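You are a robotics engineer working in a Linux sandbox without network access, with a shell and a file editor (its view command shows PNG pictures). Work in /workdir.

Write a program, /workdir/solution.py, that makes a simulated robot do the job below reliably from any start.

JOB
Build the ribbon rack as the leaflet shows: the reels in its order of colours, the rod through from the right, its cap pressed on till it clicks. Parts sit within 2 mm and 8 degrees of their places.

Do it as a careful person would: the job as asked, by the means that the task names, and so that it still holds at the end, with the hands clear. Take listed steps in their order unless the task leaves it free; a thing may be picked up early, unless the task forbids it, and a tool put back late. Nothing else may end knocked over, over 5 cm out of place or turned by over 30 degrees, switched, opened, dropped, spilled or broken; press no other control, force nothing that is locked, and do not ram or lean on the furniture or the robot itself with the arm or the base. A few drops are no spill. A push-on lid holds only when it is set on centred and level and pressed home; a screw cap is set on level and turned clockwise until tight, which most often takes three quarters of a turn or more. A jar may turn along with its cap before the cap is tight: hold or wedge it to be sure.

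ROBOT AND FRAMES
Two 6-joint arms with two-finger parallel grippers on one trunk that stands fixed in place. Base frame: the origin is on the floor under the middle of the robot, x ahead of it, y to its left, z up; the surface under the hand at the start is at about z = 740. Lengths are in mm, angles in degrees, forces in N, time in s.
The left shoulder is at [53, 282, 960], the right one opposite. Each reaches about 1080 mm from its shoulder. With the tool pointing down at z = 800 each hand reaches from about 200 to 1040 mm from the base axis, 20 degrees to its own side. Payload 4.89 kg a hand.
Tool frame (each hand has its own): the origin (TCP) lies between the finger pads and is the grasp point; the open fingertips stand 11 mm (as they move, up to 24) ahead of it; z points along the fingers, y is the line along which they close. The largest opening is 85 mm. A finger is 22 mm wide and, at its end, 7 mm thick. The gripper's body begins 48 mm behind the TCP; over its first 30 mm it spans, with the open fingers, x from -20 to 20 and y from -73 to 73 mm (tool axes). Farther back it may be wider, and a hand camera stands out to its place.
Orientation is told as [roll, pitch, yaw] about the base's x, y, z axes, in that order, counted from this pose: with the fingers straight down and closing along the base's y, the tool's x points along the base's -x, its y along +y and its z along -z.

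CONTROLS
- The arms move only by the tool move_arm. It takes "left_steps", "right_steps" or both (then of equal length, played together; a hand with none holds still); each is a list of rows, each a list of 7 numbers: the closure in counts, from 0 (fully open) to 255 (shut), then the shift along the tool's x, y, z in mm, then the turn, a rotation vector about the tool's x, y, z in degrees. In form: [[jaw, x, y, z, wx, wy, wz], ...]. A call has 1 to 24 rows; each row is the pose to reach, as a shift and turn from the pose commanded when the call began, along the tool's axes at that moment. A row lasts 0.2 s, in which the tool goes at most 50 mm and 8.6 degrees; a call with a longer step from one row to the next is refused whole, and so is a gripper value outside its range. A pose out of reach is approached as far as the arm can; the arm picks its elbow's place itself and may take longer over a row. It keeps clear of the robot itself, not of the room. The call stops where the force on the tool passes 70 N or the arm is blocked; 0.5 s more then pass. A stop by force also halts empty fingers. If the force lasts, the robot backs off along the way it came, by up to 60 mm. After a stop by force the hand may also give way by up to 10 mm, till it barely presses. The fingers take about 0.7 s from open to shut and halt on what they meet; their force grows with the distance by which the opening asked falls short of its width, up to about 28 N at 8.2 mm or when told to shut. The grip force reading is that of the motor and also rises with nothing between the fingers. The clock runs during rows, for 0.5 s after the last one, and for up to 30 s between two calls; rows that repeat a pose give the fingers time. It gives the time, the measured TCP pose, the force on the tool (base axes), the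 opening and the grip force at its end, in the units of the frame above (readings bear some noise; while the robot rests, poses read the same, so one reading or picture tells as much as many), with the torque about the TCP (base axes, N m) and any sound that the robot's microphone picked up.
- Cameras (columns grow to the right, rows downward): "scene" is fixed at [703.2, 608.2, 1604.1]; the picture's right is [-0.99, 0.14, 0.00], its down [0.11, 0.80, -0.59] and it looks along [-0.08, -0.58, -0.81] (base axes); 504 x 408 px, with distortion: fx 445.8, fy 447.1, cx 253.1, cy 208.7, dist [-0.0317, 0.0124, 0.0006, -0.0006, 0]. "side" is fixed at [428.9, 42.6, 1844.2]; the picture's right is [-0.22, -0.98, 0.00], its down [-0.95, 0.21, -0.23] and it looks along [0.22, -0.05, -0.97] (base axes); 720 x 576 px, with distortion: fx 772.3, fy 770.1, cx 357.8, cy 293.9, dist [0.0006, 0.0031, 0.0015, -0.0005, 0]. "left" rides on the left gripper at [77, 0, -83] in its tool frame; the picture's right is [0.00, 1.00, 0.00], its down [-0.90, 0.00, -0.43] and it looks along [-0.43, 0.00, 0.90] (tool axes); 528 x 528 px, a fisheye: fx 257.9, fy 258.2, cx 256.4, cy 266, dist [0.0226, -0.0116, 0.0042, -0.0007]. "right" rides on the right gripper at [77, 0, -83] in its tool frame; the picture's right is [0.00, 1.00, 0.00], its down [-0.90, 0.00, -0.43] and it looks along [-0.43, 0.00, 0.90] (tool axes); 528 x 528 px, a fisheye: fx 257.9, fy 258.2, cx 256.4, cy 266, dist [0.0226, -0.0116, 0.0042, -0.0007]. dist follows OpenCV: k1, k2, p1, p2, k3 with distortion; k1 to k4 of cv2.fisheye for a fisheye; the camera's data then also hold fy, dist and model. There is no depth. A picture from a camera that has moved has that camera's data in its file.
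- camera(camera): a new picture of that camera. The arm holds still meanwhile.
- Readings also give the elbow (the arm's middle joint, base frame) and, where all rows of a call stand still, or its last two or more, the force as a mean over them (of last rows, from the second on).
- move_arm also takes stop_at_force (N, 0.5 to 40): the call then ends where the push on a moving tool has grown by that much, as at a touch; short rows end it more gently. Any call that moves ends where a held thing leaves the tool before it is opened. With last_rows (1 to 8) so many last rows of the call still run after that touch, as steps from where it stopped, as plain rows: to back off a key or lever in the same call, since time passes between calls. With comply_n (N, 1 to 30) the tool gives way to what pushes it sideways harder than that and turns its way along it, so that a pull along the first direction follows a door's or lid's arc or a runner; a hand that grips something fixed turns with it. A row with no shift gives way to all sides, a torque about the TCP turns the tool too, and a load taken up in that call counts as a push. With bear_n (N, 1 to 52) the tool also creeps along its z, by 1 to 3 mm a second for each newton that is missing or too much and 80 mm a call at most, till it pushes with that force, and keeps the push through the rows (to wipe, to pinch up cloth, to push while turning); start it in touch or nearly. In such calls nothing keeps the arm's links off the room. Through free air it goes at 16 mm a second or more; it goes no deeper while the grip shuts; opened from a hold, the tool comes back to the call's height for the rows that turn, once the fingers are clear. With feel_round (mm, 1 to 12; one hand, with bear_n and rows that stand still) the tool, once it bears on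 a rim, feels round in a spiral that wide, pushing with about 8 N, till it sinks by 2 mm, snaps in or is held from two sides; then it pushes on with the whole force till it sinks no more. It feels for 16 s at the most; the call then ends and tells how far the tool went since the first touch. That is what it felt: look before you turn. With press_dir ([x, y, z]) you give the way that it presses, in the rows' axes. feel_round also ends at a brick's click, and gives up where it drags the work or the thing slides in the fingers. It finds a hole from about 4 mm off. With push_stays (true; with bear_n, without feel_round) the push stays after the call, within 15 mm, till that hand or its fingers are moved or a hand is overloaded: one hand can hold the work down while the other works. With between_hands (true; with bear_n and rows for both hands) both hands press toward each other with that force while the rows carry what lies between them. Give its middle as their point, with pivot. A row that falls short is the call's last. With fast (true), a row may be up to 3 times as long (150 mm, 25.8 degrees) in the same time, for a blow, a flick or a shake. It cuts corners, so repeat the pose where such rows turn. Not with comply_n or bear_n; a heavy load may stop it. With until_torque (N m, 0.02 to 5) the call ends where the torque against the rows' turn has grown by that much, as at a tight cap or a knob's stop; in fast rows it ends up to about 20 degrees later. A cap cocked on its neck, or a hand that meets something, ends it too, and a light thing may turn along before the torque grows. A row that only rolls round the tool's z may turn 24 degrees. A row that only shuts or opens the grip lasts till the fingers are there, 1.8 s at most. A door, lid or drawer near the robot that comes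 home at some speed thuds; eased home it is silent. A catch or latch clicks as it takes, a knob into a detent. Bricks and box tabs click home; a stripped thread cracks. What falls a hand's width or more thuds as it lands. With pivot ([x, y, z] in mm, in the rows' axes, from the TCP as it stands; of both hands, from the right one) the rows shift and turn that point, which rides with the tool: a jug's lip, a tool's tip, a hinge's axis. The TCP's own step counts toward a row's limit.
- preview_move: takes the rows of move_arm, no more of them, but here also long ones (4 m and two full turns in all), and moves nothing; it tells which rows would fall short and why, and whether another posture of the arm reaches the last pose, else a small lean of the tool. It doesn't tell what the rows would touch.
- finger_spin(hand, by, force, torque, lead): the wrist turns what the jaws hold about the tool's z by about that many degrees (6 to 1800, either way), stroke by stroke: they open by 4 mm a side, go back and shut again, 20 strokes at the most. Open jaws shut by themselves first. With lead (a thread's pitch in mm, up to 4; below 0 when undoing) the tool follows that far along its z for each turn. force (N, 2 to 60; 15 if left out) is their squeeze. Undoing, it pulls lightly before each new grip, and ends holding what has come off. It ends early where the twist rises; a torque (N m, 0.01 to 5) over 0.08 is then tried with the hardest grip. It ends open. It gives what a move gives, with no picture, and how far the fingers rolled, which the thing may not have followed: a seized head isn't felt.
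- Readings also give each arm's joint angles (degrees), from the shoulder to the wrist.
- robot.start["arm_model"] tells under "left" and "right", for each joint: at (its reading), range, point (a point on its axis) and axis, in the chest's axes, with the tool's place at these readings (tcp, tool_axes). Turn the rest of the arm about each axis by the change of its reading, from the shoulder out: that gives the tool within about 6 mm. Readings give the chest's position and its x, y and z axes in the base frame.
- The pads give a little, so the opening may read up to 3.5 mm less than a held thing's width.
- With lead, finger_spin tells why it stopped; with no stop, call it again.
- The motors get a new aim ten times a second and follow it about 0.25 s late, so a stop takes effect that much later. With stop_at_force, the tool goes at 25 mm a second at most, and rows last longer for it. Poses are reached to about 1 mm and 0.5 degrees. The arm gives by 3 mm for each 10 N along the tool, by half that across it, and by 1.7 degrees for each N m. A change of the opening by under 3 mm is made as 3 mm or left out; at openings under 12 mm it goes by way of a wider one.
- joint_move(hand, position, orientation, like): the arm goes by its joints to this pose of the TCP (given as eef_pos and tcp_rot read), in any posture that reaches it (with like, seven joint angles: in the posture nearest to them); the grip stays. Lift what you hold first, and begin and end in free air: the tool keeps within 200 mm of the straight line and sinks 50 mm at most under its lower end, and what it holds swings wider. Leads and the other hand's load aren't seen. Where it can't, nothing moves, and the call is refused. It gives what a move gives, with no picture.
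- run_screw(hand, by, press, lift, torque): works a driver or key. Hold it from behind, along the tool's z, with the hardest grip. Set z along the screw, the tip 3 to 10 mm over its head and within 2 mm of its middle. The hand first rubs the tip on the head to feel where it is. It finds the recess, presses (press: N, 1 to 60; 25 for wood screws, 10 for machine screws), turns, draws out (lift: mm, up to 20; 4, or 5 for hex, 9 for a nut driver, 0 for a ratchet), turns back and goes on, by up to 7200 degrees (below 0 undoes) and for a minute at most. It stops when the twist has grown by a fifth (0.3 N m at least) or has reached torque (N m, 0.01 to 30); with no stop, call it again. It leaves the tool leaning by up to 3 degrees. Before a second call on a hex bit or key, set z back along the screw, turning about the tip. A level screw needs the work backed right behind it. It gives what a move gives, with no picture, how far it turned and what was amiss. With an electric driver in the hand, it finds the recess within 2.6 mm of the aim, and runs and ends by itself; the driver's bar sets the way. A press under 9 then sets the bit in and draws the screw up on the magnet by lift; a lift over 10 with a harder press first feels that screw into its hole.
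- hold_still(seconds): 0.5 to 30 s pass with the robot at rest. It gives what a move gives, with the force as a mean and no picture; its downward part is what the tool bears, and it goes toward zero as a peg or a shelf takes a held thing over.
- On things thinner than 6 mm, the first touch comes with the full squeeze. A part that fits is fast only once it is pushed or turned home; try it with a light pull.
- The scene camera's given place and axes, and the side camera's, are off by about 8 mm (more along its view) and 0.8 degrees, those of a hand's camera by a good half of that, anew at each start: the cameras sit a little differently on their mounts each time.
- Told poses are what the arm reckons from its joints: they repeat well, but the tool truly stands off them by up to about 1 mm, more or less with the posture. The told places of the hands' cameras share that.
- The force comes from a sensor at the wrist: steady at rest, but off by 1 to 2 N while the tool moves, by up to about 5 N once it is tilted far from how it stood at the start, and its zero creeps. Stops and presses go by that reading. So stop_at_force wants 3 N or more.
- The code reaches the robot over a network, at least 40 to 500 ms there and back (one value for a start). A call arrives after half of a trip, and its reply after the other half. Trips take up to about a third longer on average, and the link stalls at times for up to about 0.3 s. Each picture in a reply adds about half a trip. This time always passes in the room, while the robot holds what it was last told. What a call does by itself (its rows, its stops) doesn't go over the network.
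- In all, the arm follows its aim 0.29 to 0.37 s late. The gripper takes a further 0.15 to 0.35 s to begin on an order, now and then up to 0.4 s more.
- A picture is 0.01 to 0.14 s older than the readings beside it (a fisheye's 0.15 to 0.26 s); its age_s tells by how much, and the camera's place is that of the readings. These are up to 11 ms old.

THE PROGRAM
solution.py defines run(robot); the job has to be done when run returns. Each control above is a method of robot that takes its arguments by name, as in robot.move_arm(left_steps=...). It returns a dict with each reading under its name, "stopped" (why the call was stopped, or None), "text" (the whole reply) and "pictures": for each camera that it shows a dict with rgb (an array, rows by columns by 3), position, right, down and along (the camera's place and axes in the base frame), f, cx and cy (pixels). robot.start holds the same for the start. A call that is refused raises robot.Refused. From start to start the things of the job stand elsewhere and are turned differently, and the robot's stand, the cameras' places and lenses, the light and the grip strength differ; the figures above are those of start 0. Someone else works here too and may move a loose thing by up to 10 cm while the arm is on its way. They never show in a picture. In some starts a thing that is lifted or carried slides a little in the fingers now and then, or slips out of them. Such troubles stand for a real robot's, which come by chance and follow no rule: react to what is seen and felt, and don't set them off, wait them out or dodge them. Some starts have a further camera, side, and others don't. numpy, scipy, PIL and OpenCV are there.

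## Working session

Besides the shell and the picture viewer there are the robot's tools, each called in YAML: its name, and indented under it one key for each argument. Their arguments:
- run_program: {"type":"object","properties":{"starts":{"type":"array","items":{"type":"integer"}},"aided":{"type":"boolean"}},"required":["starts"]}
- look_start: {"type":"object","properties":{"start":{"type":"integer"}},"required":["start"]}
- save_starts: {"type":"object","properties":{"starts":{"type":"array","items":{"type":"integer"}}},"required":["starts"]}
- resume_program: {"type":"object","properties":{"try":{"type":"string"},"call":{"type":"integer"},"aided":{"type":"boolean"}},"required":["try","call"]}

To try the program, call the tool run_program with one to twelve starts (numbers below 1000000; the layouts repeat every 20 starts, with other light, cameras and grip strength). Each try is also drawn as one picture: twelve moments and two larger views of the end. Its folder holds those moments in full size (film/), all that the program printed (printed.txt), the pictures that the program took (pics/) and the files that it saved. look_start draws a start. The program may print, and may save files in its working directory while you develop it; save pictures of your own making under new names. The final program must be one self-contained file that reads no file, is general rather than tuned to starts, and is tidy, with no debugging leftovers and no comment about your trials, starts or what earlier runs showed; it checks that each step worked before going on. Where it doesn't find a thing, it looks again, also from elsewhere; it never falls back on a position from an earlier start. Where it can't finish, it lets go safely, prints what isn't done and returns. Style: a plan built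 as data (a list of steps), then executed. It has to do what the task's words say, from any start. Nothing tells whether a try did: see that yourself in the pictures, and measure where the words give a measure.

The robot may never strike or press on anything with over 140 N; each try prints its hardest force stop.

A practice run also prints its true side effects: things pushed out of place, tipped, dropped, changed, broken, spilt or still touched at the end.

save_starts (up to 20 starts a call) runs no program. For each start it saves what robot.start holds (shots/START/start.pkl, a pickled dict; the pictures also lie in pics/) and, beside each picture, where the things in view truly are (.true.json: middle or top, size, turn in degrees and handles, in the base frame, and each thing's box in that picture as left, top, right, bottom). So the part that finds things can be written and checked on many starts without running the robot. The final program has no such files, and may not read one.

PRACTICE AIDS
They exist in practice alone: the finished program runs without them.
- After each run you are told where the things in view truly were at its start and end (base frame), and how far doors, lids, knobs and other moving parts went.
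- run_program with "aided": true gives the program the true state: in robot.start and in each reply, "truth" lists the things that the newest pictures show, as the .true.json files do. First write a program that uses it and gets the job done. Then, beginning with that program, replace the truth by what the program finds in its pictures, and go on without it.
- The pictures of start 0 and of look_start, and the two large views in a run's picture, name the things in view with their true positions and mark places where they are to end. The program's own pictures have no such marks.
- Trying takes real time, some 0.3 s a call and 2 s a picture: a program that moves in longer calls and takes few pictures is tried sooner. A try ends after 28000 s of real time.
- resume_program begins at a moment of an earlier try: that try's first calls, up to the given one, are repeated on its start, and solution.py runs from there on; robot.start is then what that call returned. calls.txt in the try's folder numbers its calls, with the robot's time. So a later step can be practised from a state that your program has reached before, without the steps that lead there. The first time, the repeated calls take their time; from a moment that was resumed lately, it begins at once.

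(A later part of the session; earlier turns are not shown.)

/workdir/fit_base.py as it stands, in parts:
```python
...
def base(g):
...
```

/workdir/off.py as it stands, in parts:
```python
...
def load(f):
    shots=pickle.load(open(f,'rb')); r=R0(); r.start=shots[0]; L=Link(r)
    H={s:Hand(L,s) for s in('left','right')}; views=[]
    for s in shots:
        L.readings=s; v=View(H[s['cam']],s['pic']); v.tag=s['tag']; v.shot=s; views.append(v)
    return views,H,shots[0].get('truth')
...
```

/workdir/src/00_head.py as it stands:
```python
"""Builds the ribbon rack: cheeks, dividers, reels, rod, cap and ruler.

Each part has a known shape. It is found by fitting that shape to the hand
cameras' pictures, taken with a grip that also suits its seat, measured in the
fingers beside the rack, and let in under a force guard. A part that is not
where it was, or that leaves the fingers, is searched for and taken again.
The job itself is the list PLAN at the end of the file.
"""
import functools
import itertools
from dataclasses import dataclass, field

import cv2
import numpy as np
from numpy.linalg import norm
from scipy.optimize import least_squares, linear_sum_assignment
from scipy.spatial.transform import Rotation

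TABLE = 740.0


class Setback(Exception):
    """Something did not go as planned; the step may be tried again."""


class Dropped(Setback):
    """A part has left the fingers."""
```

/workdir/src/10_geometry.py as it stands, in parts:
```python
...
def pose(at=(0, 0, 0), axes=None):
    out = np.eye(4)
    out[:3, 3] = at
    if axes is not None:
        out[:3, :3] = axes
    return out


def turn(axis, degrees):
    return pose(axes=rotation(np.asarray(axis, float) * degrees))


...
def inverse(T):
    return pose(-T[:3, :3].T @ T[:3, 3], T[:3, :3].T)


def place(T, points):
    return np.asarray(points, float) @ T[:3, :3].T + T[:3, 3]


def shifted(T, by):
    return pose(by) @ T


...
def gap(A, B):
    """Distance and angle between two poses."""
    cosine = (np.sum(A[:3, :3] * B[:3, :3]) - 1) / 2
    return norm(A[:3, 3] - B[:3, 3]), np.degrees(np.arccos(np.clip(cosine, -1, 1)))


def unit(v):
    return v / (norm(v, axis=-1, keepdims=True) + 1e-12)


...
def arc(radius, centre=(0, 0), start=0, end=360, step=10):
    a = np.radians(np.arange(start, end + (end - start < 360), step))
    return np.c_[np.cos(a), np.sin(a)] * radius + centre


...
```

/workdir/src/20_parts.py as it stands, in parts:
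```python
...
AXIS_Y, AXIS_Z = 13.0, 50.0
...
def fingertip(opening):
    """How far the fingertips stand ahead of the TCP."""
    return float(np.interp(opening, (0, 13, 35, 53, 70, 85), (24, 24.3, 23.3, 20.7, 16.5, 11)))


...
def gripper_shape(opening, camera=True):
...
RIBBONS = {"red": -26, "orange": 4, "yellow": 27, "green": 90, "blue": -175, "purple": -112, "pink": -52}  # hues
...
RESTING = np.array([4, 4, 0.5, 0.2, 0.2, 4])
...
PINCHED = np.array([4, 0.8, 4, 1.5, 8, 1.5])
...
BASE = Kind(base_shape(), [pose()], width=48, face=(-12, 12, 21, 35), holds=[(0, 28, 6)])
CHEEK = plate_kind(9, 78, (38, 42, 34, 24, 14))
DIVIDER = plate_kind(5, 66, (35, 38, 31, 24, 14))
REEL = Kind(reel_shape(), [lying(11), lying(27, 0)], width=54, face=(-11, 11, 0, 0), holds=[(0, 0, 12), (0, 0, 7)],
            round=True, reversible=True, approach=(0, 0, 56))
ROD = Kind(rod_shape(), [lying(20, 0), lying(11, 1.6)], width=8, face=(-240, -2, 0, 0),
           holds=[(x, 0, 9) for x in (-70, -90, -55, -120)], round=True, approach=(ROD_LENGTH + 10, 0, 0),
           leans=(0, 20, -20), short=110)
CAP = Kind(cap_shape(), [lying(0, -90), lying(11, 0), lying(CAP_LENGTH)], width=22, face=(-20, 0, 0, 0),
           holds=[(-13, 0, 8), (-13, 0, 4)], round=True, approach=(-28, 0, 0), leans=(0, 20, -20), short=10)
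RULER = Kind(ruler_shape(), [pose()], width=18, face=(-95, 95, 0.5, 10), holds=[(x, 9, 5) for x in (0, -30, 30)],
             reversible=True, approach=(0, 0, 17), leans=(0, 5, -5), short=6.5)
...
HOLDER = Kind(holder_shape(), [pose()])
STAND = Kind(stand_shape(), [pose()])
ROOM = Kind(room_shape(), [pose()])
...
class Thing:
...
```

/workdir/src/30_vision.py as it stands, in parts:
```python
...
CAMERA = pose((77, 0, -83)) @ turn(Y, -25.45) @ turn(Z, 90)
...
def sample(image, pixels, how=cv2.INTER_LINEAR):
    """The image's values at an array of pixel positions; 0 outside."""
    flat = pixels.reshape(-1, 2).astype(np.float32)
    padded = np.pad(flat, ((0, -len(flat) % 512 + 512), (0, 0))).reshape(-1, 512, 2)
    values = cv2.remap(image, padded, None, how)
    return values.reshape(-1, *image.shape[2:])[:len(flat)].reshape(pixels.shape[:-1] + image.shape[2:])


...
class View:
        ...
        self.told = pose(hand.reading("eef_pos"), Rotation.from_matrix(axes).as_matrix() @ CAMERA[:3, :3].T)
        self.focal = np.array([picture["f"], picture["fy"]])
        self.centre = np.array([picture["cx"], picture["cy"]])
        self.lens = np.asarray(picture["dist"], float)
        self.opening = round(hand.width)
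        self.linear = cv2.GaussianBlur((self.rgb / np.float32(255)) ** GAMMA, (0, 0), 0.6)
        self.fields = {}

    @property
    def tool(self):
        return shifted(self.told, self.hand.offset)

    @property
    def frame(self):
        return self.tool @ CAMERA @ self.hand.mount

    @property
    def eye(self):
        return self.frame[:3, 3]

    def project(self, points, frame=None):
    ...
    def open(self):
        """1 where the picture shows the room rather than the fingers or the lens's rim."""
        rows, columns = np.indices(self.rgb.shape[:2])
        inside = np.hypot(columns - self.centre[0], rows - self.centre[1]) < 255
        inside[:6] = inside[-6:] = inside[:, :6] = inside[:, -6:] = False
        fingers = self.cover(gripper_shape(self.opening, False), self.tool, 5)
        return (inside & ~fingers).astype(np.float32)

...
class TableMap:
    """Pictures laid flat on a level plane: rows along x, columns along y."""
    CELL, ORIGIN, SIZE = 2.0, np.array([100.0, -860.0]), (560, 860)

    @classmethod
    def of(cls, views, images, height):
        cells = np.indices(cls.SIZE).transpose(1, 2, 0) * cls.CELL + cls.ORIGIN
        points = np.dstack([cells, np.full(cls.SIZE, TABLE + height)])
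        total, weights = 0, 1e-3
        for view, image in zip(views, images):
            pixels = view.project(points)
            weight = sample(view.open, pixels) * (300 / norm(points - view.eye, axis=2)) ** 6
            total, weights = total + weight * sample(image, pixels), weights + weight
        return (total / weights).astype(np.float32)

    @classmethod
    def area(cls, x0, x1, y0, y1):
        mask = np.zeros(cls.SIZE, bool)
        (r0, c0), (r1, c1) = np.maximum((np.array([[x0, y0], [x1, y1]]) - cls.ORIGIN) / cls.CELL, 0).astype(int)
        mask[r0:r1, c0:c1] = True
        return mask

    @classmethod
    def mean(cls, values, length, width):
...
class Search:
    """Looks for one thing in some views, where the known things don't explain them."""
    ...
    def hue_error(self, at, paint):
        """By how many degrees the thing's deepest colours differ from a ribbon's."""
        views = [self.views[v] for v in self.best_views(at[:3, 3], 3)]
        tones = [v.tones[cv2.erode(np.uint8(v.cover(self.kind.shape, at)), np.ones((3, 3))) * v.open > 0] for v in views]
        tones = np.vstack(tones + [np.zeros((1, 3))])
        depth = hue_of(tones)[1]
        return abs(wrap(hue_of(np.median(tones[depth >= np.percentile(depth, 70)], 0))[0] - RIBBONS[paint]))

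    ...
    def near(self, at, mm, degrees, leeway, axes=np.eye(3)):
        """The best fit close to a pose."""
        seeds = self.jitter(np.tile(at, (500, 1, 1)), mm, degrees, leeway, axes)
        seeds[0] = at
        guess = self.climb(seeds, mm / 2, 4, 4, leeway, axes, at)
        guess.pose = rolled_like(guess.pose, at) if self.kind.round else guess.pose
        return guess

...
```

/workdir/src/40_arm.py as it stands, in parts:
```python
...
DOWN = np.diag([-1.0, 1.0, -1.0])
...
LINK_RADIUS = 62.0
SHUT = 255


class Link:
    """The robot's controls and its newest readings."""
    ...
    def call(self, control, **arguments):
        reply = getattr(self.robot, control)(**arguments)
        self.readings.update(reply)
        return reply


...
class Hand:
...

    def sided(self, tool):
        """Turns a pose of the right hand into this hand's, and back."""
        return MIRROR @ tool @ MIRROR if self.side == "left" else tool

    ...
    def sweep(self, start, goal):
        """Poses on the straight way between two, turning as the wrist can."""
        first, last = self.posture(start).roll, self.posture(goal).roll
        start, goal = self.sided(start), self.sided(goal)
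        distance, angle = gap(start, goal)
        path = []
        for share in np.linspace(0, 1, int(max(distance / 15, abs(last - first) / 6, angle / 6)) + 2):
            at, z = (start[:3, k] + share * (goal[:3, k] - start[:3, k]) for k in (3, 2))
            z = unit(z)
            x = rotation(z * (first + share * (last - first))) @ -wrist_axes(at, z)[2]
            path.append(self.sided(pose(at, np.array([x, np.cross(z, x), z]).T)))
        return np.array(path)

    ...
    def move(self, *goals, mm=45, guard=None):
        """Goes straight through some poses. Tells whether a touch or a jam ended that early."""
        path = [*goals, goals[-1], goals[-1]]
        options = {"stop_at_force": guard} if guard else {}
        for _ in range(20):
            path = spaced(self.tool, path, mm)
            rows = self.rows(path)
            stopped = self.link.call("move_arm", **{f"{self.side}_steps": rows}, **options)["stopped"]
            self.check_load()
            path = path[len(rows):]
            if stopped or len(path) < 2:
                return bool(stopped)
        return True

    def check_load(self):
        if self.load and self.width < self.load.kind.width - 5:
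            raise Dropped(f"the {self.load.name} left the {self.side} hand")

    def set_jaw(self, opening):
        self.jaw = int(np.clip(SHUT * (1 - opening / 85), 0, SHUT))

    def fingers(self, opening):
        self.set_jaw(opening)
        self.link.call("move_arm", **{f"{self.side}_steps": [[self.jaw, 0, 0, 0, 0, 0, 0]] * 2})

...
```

```bash
cd /workdir; python3 - <<'E'
s=open('src/40_arm.py').read()
s=s.replace('''        if self.load and self.width < self.load.kind.width - 5:
            raise Dropped(f"the {self.load.name} left the {self.side} hand")
''','''        thing = self.load
        if thing and self.width < thing.kind.width - 4.5:
            self.load = thing.leeway = None
            raise Setback(f"the {thing.name} has left the {self.side} hand")
        if thing:
            thing.pose = self.tool @ self.held
''')
s=s.replace('''            stopped = self.link.call("move_arm", **{f"{self.side}_steps": rows}, **options)["stopped"]
            self.check_load()
''','''            stopped = self.link.call("move_arm", **{f"{self.side}_steps": rows}, **options)["stopped"]
            if self.load:
                self.load.pose = self.tool @ self.held
            self.check_load()
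''').replace('''        if thing:
            thing.pose = self.tool @ self.held
''','')
s=s.replace("max(distance / 15, abs(last - first) / 6, angle / 6)","max(distance / 14, abs(last - first) / 2.1, angle / 2.1)")
s=s.replace('''    def sided(self''','''    @property
    def shape(self):
        return gripper_shape(round(85 * (1 - self.jaw / SHUT) if self.load is None else self.width))

    def sided(self''')
open('src/40_arm.py','w').write(s)
s=open('src/00_head.py').read()
s=s.replace('''

class Dropped(Setback):
    """A part has left the fingers."""
''','').replace("from scipy.optimize","from scipy.ndimage import maximum_filter1d\nfrom scipy.optimize")
open('src/00_head.py','w').write(s)
E
cat > src/50_bench.py <<'E'
# --------------------------------------------------------------------------
# The bench: what stands where, and how the hands get about and look at it
# --------------------------------------------------------------------------
PARKED = pose((420, -520, 1020), DOWN)
HEADROOM = 12.0
SURE, LIKELY = 1.15, 0.9            # merits of a fit


class Bench:
    def __init__(self, robot):
        link = Link(robot)
        self.left, self.right = self.hands = Hand(link, "left"), Hand(link, "right")
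        things = [Thing("leaflet", ROOM), Thing("base", BASE, "wood"), Thing("holder", HOLDER),
                  Thing("stand", STAND), Thing("rod", ROD, "dark"), Thing("cap", CAP, "dark"),
                  Thing("ruler", RULER, "brass")]
        things += [Thing(f"{side} cheek", CHEEK, "dark") for side in ("left", "right")]
        things += [Thing(f"divider {n}", DIVIDER, "pale") for n in range(1, 7)]
        things += [Thing(f"{colour} reel", REEL, colour) for colour in RIBBONS]
        self.things = {thing.name: thing for thing in things}
        self.base, self.room = self.things["base"], self.things["leaflet"]
        self.table = None           # x and y ranges of the table top

    def known(self, *without):
        return [t for t in self.things.values() if t.leeway is not None and t not in without]

    def other(self, hand):
        return self.right if hand is self.left else self.left

    def note(self, thing, at, leeway=RESTING):
        """Records where a thing is; what sits in the base goes with the base."""
        thing.pose, thing.leeway = at, leeway
        for part in self.things.values():
            if part.seat is not None:
                part.pose = self.base.pose @ part.seat

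    # ---- room to move ----

    def skyline(self, *without):
        """How high things stand on the table map, each made wider by the headroom."""
        heights = np.zeros(TableMap.SIZE, np.float32)
        hulls = [place(t.pose, hull) for t in self.known(*without) for hull in t.shape.hulls]
        for hull in sorted(hulls, key=lambda h: h[:, 2].max()):
            if hull[:, 2].max() < TABLE + 300:
                outline = cv2.convexHull(TableMap.cells(hull).astype(np.int32))
                cv2.fillConvexPoly(heights, outline, float(hull[:, 2].max() - TABLE))
        return TableMap.widened(heights, HEADROOM)

    def arm_room(self, hand, tool, skyline):
        """Clearance of the arm behind a tool pose; below 0 where it does not reach."""
        posture = hand.posture(tool)
        if posture.strain > 1:
            return -1.0
        under = posture.joints[:, None] + LINK_RADIUS * BOWL
        over = under[..., 2] - TABLE - sample(skyline, TableMap.cells(under), cv2.INTER_NEAREST)
        beside = ROOM.shape.distance(place(inverse(self.room.pose), posture.joints)) - LINK_RADIUS
        return min(over.min(), beside.min()) - 8

    def clearance(self, shape, poses, *without):
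        """Least distance of a shape at some poses from the known things, up to 12 mm."""
        return min(clearance(shape, poses, t.shape, t.pose) - 8 * (t is self.room) for t in self.known(*without))

    def travel(self, hand, goal):
        """Goes to a pose, as high over the table as the things on the way demand."""
        if self.other(hand).load is None and hand.sided(goal)[1, 3] > -480:
            self.park(self.other(hand))
        self.cross(hand, goal)

    def park(self, hand):
        if gap(hand.tool, hand.sided(PARKED))[0] > 20:
            self.cross(hand, hand.sided(PARKED))

    def cross(self, hand, goal):
        skyline = self.skyline(hand.load)
        points = hand.shape.points[::2]
        if hand.load:
            points = np.vstack([points, place(hand.held, hand.load.shape.points)])
        for _ in range(3):
            path = hand.sweep(hand.tool, goal)
            needs = []
            for tool in path:
                arm = hand.posture(tool).joints[:, None] + LINK_RADIUS * BOWL
                body = np.vstack([place(tool, points), arm.reshape(-1, 3)])
                ground = TABLE + sample(skyline, TableMap.cells(body), cv2.INTER_NEAREST)
                needs.append(max(0, (ground + HEADROOM - body[:, 2]).max()))
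            needs = maximum_filter1d(needs, 7)
            lifts = np.minimum(np.maximum.accumulate(needs), np.maximum.accumulate(needs[::-1])[::-1])
            way = [shifted(tool, lift * Z) for tool, lift in zip(path, lifts)]
            hand.move(*way[:-1:3], way[-1], goal, mm=45)
            distance, angle = gap(hand.tool, goal)
            if distance < 3 and angle < 1.5:
                return
        raise Setback(f"the {hand.side} hand did not get where it was sent")

    # ---- looking ----

    def viewpoint(self, hand, target, distance, yaw, slant):
        """The free pose nearest to one whose camera looks at a point along yaw, slanted from straight down."""
        skyline, options = self.skyline(), []
        for turned, leaned, farther in itertools.product(range(-180, 180, 15), (0, 12, -12, 25, 40), (0, 50)):
            tool = turn(Z, yaw + turned) @ turn(Y, 25 - slant - leaned) @ pose(axes=DOWN)
            tool = shifted(tool, target - place(tool @ CAMERA, (0, -0.1 * distance, distance + farther)))
            options.append((abs(turned) + 2 * abs(leaned) + farther, tool))
        shape = gripper_shape(85)
        for _, tool in sorted(options, key=lambda option: option[0]):
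            points = place(tool, shape.points)
            over = points[:, 2] - TABLE - sample(skyline, TableMap.cells(points), cv2.INTER_NEAREST)
            if (over.min() > 15 and self.arm_room(hand, tool, skyline) > 10
                    and clearance(shape, [tool], ROOM.shape, self.room.pose, 30) >= 30):
                return tool
        raise Setback(f"the {hand.side} hand finds no place to look from")

    def look_at(self, hand, target, distance, yaw, slant):
        hand.set_jaw(85)
        self.travel(hand, self.viewpoint(hand, np.asarray(target, float), distance, yaw, slant))
        return hand.look()

    def overview(self, height=975):
        """Pictures of the whole table."""
        views = []
        for hand, ys in ((self.right, (-180, -460)), (self.left, (100, 380))):
            hand.set_jaw(85)
            for x, y in ((500, ys[0]), (760, ys[0]), (760, ys[1]), (500, ys[1])):
                tool = pose((x, y, height), DOWN)
                if self.room.leeway is None:
                    hand.move(tool)
                else:
                    self.travel(hand, tool)
                views.append(hand.look())
            hand.move(hand.sided(PARKED))
        return views

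    def sight(self, thing, views, mm=4, degrees=3):
        """Updates a thing's pose from some views; it counts as lost if they do not show it."""
        guess = Search(thing, views, self.known(thing)).near(thing.pose, mm, degrees, thing.leeway)
        if guess.merit < LIKELY:
            thing.leeway = thing.seat = None
            raise Setback(f"the {thing.name} is not where it was")
        self.note(thing, guess.pose, thing.leeway)

    def measure(self, hand, views=None):
        """Finds the base and the held part in the same pictures."""
        thing, views = hand.load, views or [hand.look()]
        axes = hand.tool[:3, :3]
        held = Search(thing, views, self.known(thing)).near(thing.pose, 4, 6, PINCHED, axes)
        if held.merit < LIKELY:
            raise Setback(f"the {thing.name} does not show in the fingers")
        thing.pose, hand.held = held.pose, inverse(hand.tool) @ held.pose
        self.sight(self.base, views, 2, 1)

    def search(self, thing, views, rests, around=None):
        """Fits of a thing at the likeliest spots, the best first."""
        area = TableMap.area(*self.table)
        if around is not None:
            area &= TableMap.area(*np.repeat(around[:2], 2) + (-150, 150, -150, 150))
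        search = Search(thing, views, self.known(thing))
        spots = search.spots(area, 16 if thing.paint is None else 5 if rests else 3)
        guesses = [search.at(spot, rests) for spot in spots + ([] if around is None else [around[:2]])]
        for guess in guesses:
            guess.merit -= self.doubt(thing, guess, search)
        return sorted(guesses, key=lambda guess: -guess.merit)

    def doubt(self, thing, guess, search):
        """What speaks against a fit: a wrong hue, or a place that the table or another thing takes up."""
        sunk = TABLE - place(guess.pose, thing.shape.corners)[:, 2].min()
        overlap = -self.clearance(thing.shape, [guess.pose], thing, self.room) if self.known(thing, self.room) else 0
        hue = search.hue_error(guess.pose, thing.paint) if thing.paint in RIBBONS else 0
        return max(0, sunk - 2) / 4 + max(0, overlap - 3) / 4 + max(0, hue - 16) / 15

    def find(self, thing):
        """Looks for a lost thing: where it was last seen, then from elsewhere, then all over the table."""
        views, around = [], thing.middle
        for look in range(4):
            if look < 3:
                hand = self.left if around[1] > 0 else self.right
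                yaw = (0, 90, -90)[look] * (-1 if hand is self.left else 1)
                views.append(self.look_at(hand, (*around[:2], TABLE + 20), 240, yaw, 15 if look else 5))
            else:
                views, around = views + self.overview(), None
            for rests in (thing.kind.rests, None) if look else (thing.kind.rests,):
                for guess in self.search(thing, views, rests, around)[:1]:
                    if guess.merit > (SURE + 0.3 if look == 0 else SURE):
                        return self.note(thing, guess.pose, guess.leeway)
        raise Setback(f"the {thing.name} is nowhere to be seen")


E
cat > src/60_grips.py <<'E'
# --------------------------------------------------------------------------
# Choosing a grip that suits both where a part lies and where it is to go
# --------------------------------------------------------------------------
STEEPEST = 66.0                     # greatest tilt of the tool
LOOK_FROM = 50.0                    # height over a grip from which the part is looked at


@dataclass
class Grip:
    hand: Hand
    tool: np.ndarray                # the tool's pose in the part's frame
    start: np.ndarray               # the part's pose now, rolled to suit if it is round
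    goal: np.ndarray                # the part's pose where it is to go
    short: float                    # how far short of the goal the fingers have to let go
    cost: float


def tilt(tools):
    return np.degrees(np.arccos(np.clip(-tools[..., 2, 2], -1, 1)))


def open_for(kind):
    return min(85, int(kind.width) + 18)


def let_go(kind):
    return int(kind.width) + 6


def holds_of(kind):
    """Tool poses in the part's frame, and how far down its list of holds each one is."""
    tools, ranks = [], []
    middle = AXIS_Y if kind is BASE else 0
    for (rank, (x, z, bite)), angle, flip in itertools.product(enumerate(kind.holds), np.arange(0, 360, 3.75), (0, 180)):
        tools.append(pose((x, middle, z)) @ turn(Y, angle) @ turn(Z, flip) @ pose((0, 0, bite - fingertip(kind.width))))
        ranks.append(rank)
    return np.array(tools), np.array(ranks)


def pad_contact(kind, tool):
    """Length of the patch over which the pads bear on the part."""
    x0, x1, z0, z1 = kind.face
    x, z = np.meshgrid(np.arange(x0, x1 + 0.1, 0.5), np.arange(z0, z1 + 0.1, 0.5))
    local = place(inverse(tool), np.c_[x.ravel(), 0 * x.ravel(), z.ravel()])
    tip = fingertip(kind.width)
    under = local[(np.abs(local[:, 0]) < 10.5) & (local[:, 2] < tip - 0.5) & (local[:, 2] > tip - 36)]
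    return norm(np.ptp(under, axis=0)) if len(under) else 0.0


def tightness(room, least):
    return np.inf if room < least else 0.04 * max(0, 7 - room) ** 2


def choose_grip(bench, thing, goals, way, hands=None):
    """The cheapest grip that brings a thing to one of some poses from the given direction, or None."""
    kind, skyline = thing.kind, bench.skyline(thing)
    holds, ranks = holds_of(kind)
    starts = np.array([thing.pose @ turn(X, roll) for roll in range(0, 360 if kind.round else 1, 15)])
    goals = np.array(goals)
    picking, placing = (tilt(poses[:, None] @ holds) for poses in (starts, goals))
    costs = ((picking[:, None] / 30) ** 2 + (placing[None] / 30) ** 2 + 0.4 * ranks
             + np.where((picking[:, None] > STEEPEST) | (placing[None] > STEEPEST), np.inf, 0))
    shut = gripper_shape(int(kind.width))

    @functools.lru_cache(maxsize=None)
    def raised(s, h):
        """The hold, lifted clear of the table."""
        tool = starts[s] @ holds[h]
        lift = max(0, TABLE + 1.2 - place(tool, shut.corners)[:, 2].min())
        if kind.round and picking[s, h] > 45 and abs(thing.pose[2, 0]) > 0.9:
            lift = max(lift, 0.2 * np.ptp(kind.face[:2]))
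        return tuple(np.round(starts[s][2, :3] * lift, 1))

    @functools.lru_cache(maxsize=None)
    def contact_cost(h, lift):
        hold = shifted(holds[h], lift)
        length = pad_contact(kind, hold)
        fouled = min(clearance(gripper_shape(o), [hold], kind.shape, pose()) for o in (let_go(kind), open_for(kind)))
        return np.inf if length < 5 or fouled < 0.8 else (8 / length) ** 2

    @functools.lru_cache(maxsize=None)
    def pick_cost(s, h):
        tool = starts[s] @ shifted(holds[h], raised(s, h))
        if any(gap(tool, old)[0] < 6 and gap(tool, old)[1] < 12 for old in thing.spurned):
            return np.inf
        column = [shifted(tool, up * Z) for up in (0, 12, 28, LOOK_FROM)]
        return tightness(bench.clearance(gripper_shape(open_for(kind)), column, thing), 1.0)

    @functools.lru_cache(maxsize=None)
    def place_cost(g, h, lift):
        tool = goals[g] @ shifted(holds[h], lift)
        for short in np.linspace(0, kind.short, 12 if kind.short > 2 else 1):
            at = shifted(tool, short * unit(way))
            floor = place(at, shut.corners)[:, 2].min() - TABLE
            room = bench.clearance(gripper_shape(let_go(kind)), [at], thing)
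            if floor > 0.5 and room > (1.5 if kind.short < 20 else 5):
                rest = [shifted(tool, share * way) for share in (0.3, 0.6, 1) if share * norm(way) > short]
                cost = tightness(min(room, bench.clearance(shut, rest, thing)), 0.8)
                return cost + 1.5 * short / kind.short, short
        return np.inf, 0

    @functools.lru_cache(maxsize=None)
    def arm_cost(hand, at_goal, index, h, lift):
        tool = (goals if at_goal else starts)[index] @ shifted(holds[h], lift)
        ends = tool, shifted(tool, way if at_goal else LOOK_FROM * Z)
        if min(bench.arm_room(hand, end, skyline) for end in ends) < 0:
            return np.inf
        return max(hand.posture(end).strain for end in ends) ** 6 + max(0, hand.sided(tool)[1, 3]) / 200

    best = Grip(None, None, None, None, 0, 40.0)
    for s, g, h in zip(*np.unravel_index(np.argsort(costs, axis=None), costs.shape)):
        if costs[s, g, h] >= best.cost:
            break
        lift = raised(s, h)
        for hand in hands or bench.hands:
            cost = costs[s, g, h] + contact_cost(h, lift)
            for extra in (lambda: arm_cost(hand, True, g, h, lift), lambda: place_cost(g, h, lift)[0],
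                          lambda: arm_cost(hand, False, s, h, lift), lambda: pick_cost(s, h)):
                cost += extra() if cost < best.cost else 0
            if cost < best.cost:
                hold = shifted(holds[h], lift)
                cost += abs(hand.posture(starts[s] @ hold).roll - hand.posture(goals[g] @ hold).roll) / 300
            if cost < best.cost:
                best = Grip(hand, hold, starts[s], goals[g], place_cost(g, h, lift)[1], cost)
    return best if best.hand else None


E
python3 - <<'E'
s=open('/workdir/src/30_vision.py').read()
s=s.replace('''    @classmethod
    def mean(cls''','''    @classmethod
    def cells(cls, points):
        """Column and row under each point."""
        return ((points[..., :2] - cls.ORIGIN) / cls.CELL)[..., ::-1].round()

    @classmethod
    def widened(cls, values, mm):
        size = 2 * int(mm / cls.CELL) + 1
        return cv2.dilate(values, cv2.getStructuringElement(cv2.MORPH_ELLIPSE, (size, size)))

    @classmethod
    def mean(cls''')
open('/workdir/src/30_vision.py','w').write(s)
s=open('/workdir/src/40_arm.py').read()
s=s.replace("SHUT = 255\n","BOWL = np.array([-Z] + [(*(r * p), -np.sqrt(1 - r * r)) for r in (0.6, 0.95) for p in arc(1, step=45)])\nSHUT = 255\n")
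open('/workdir/src/40_arm.py','w').write(s)
E
```

```text
(no output)
```

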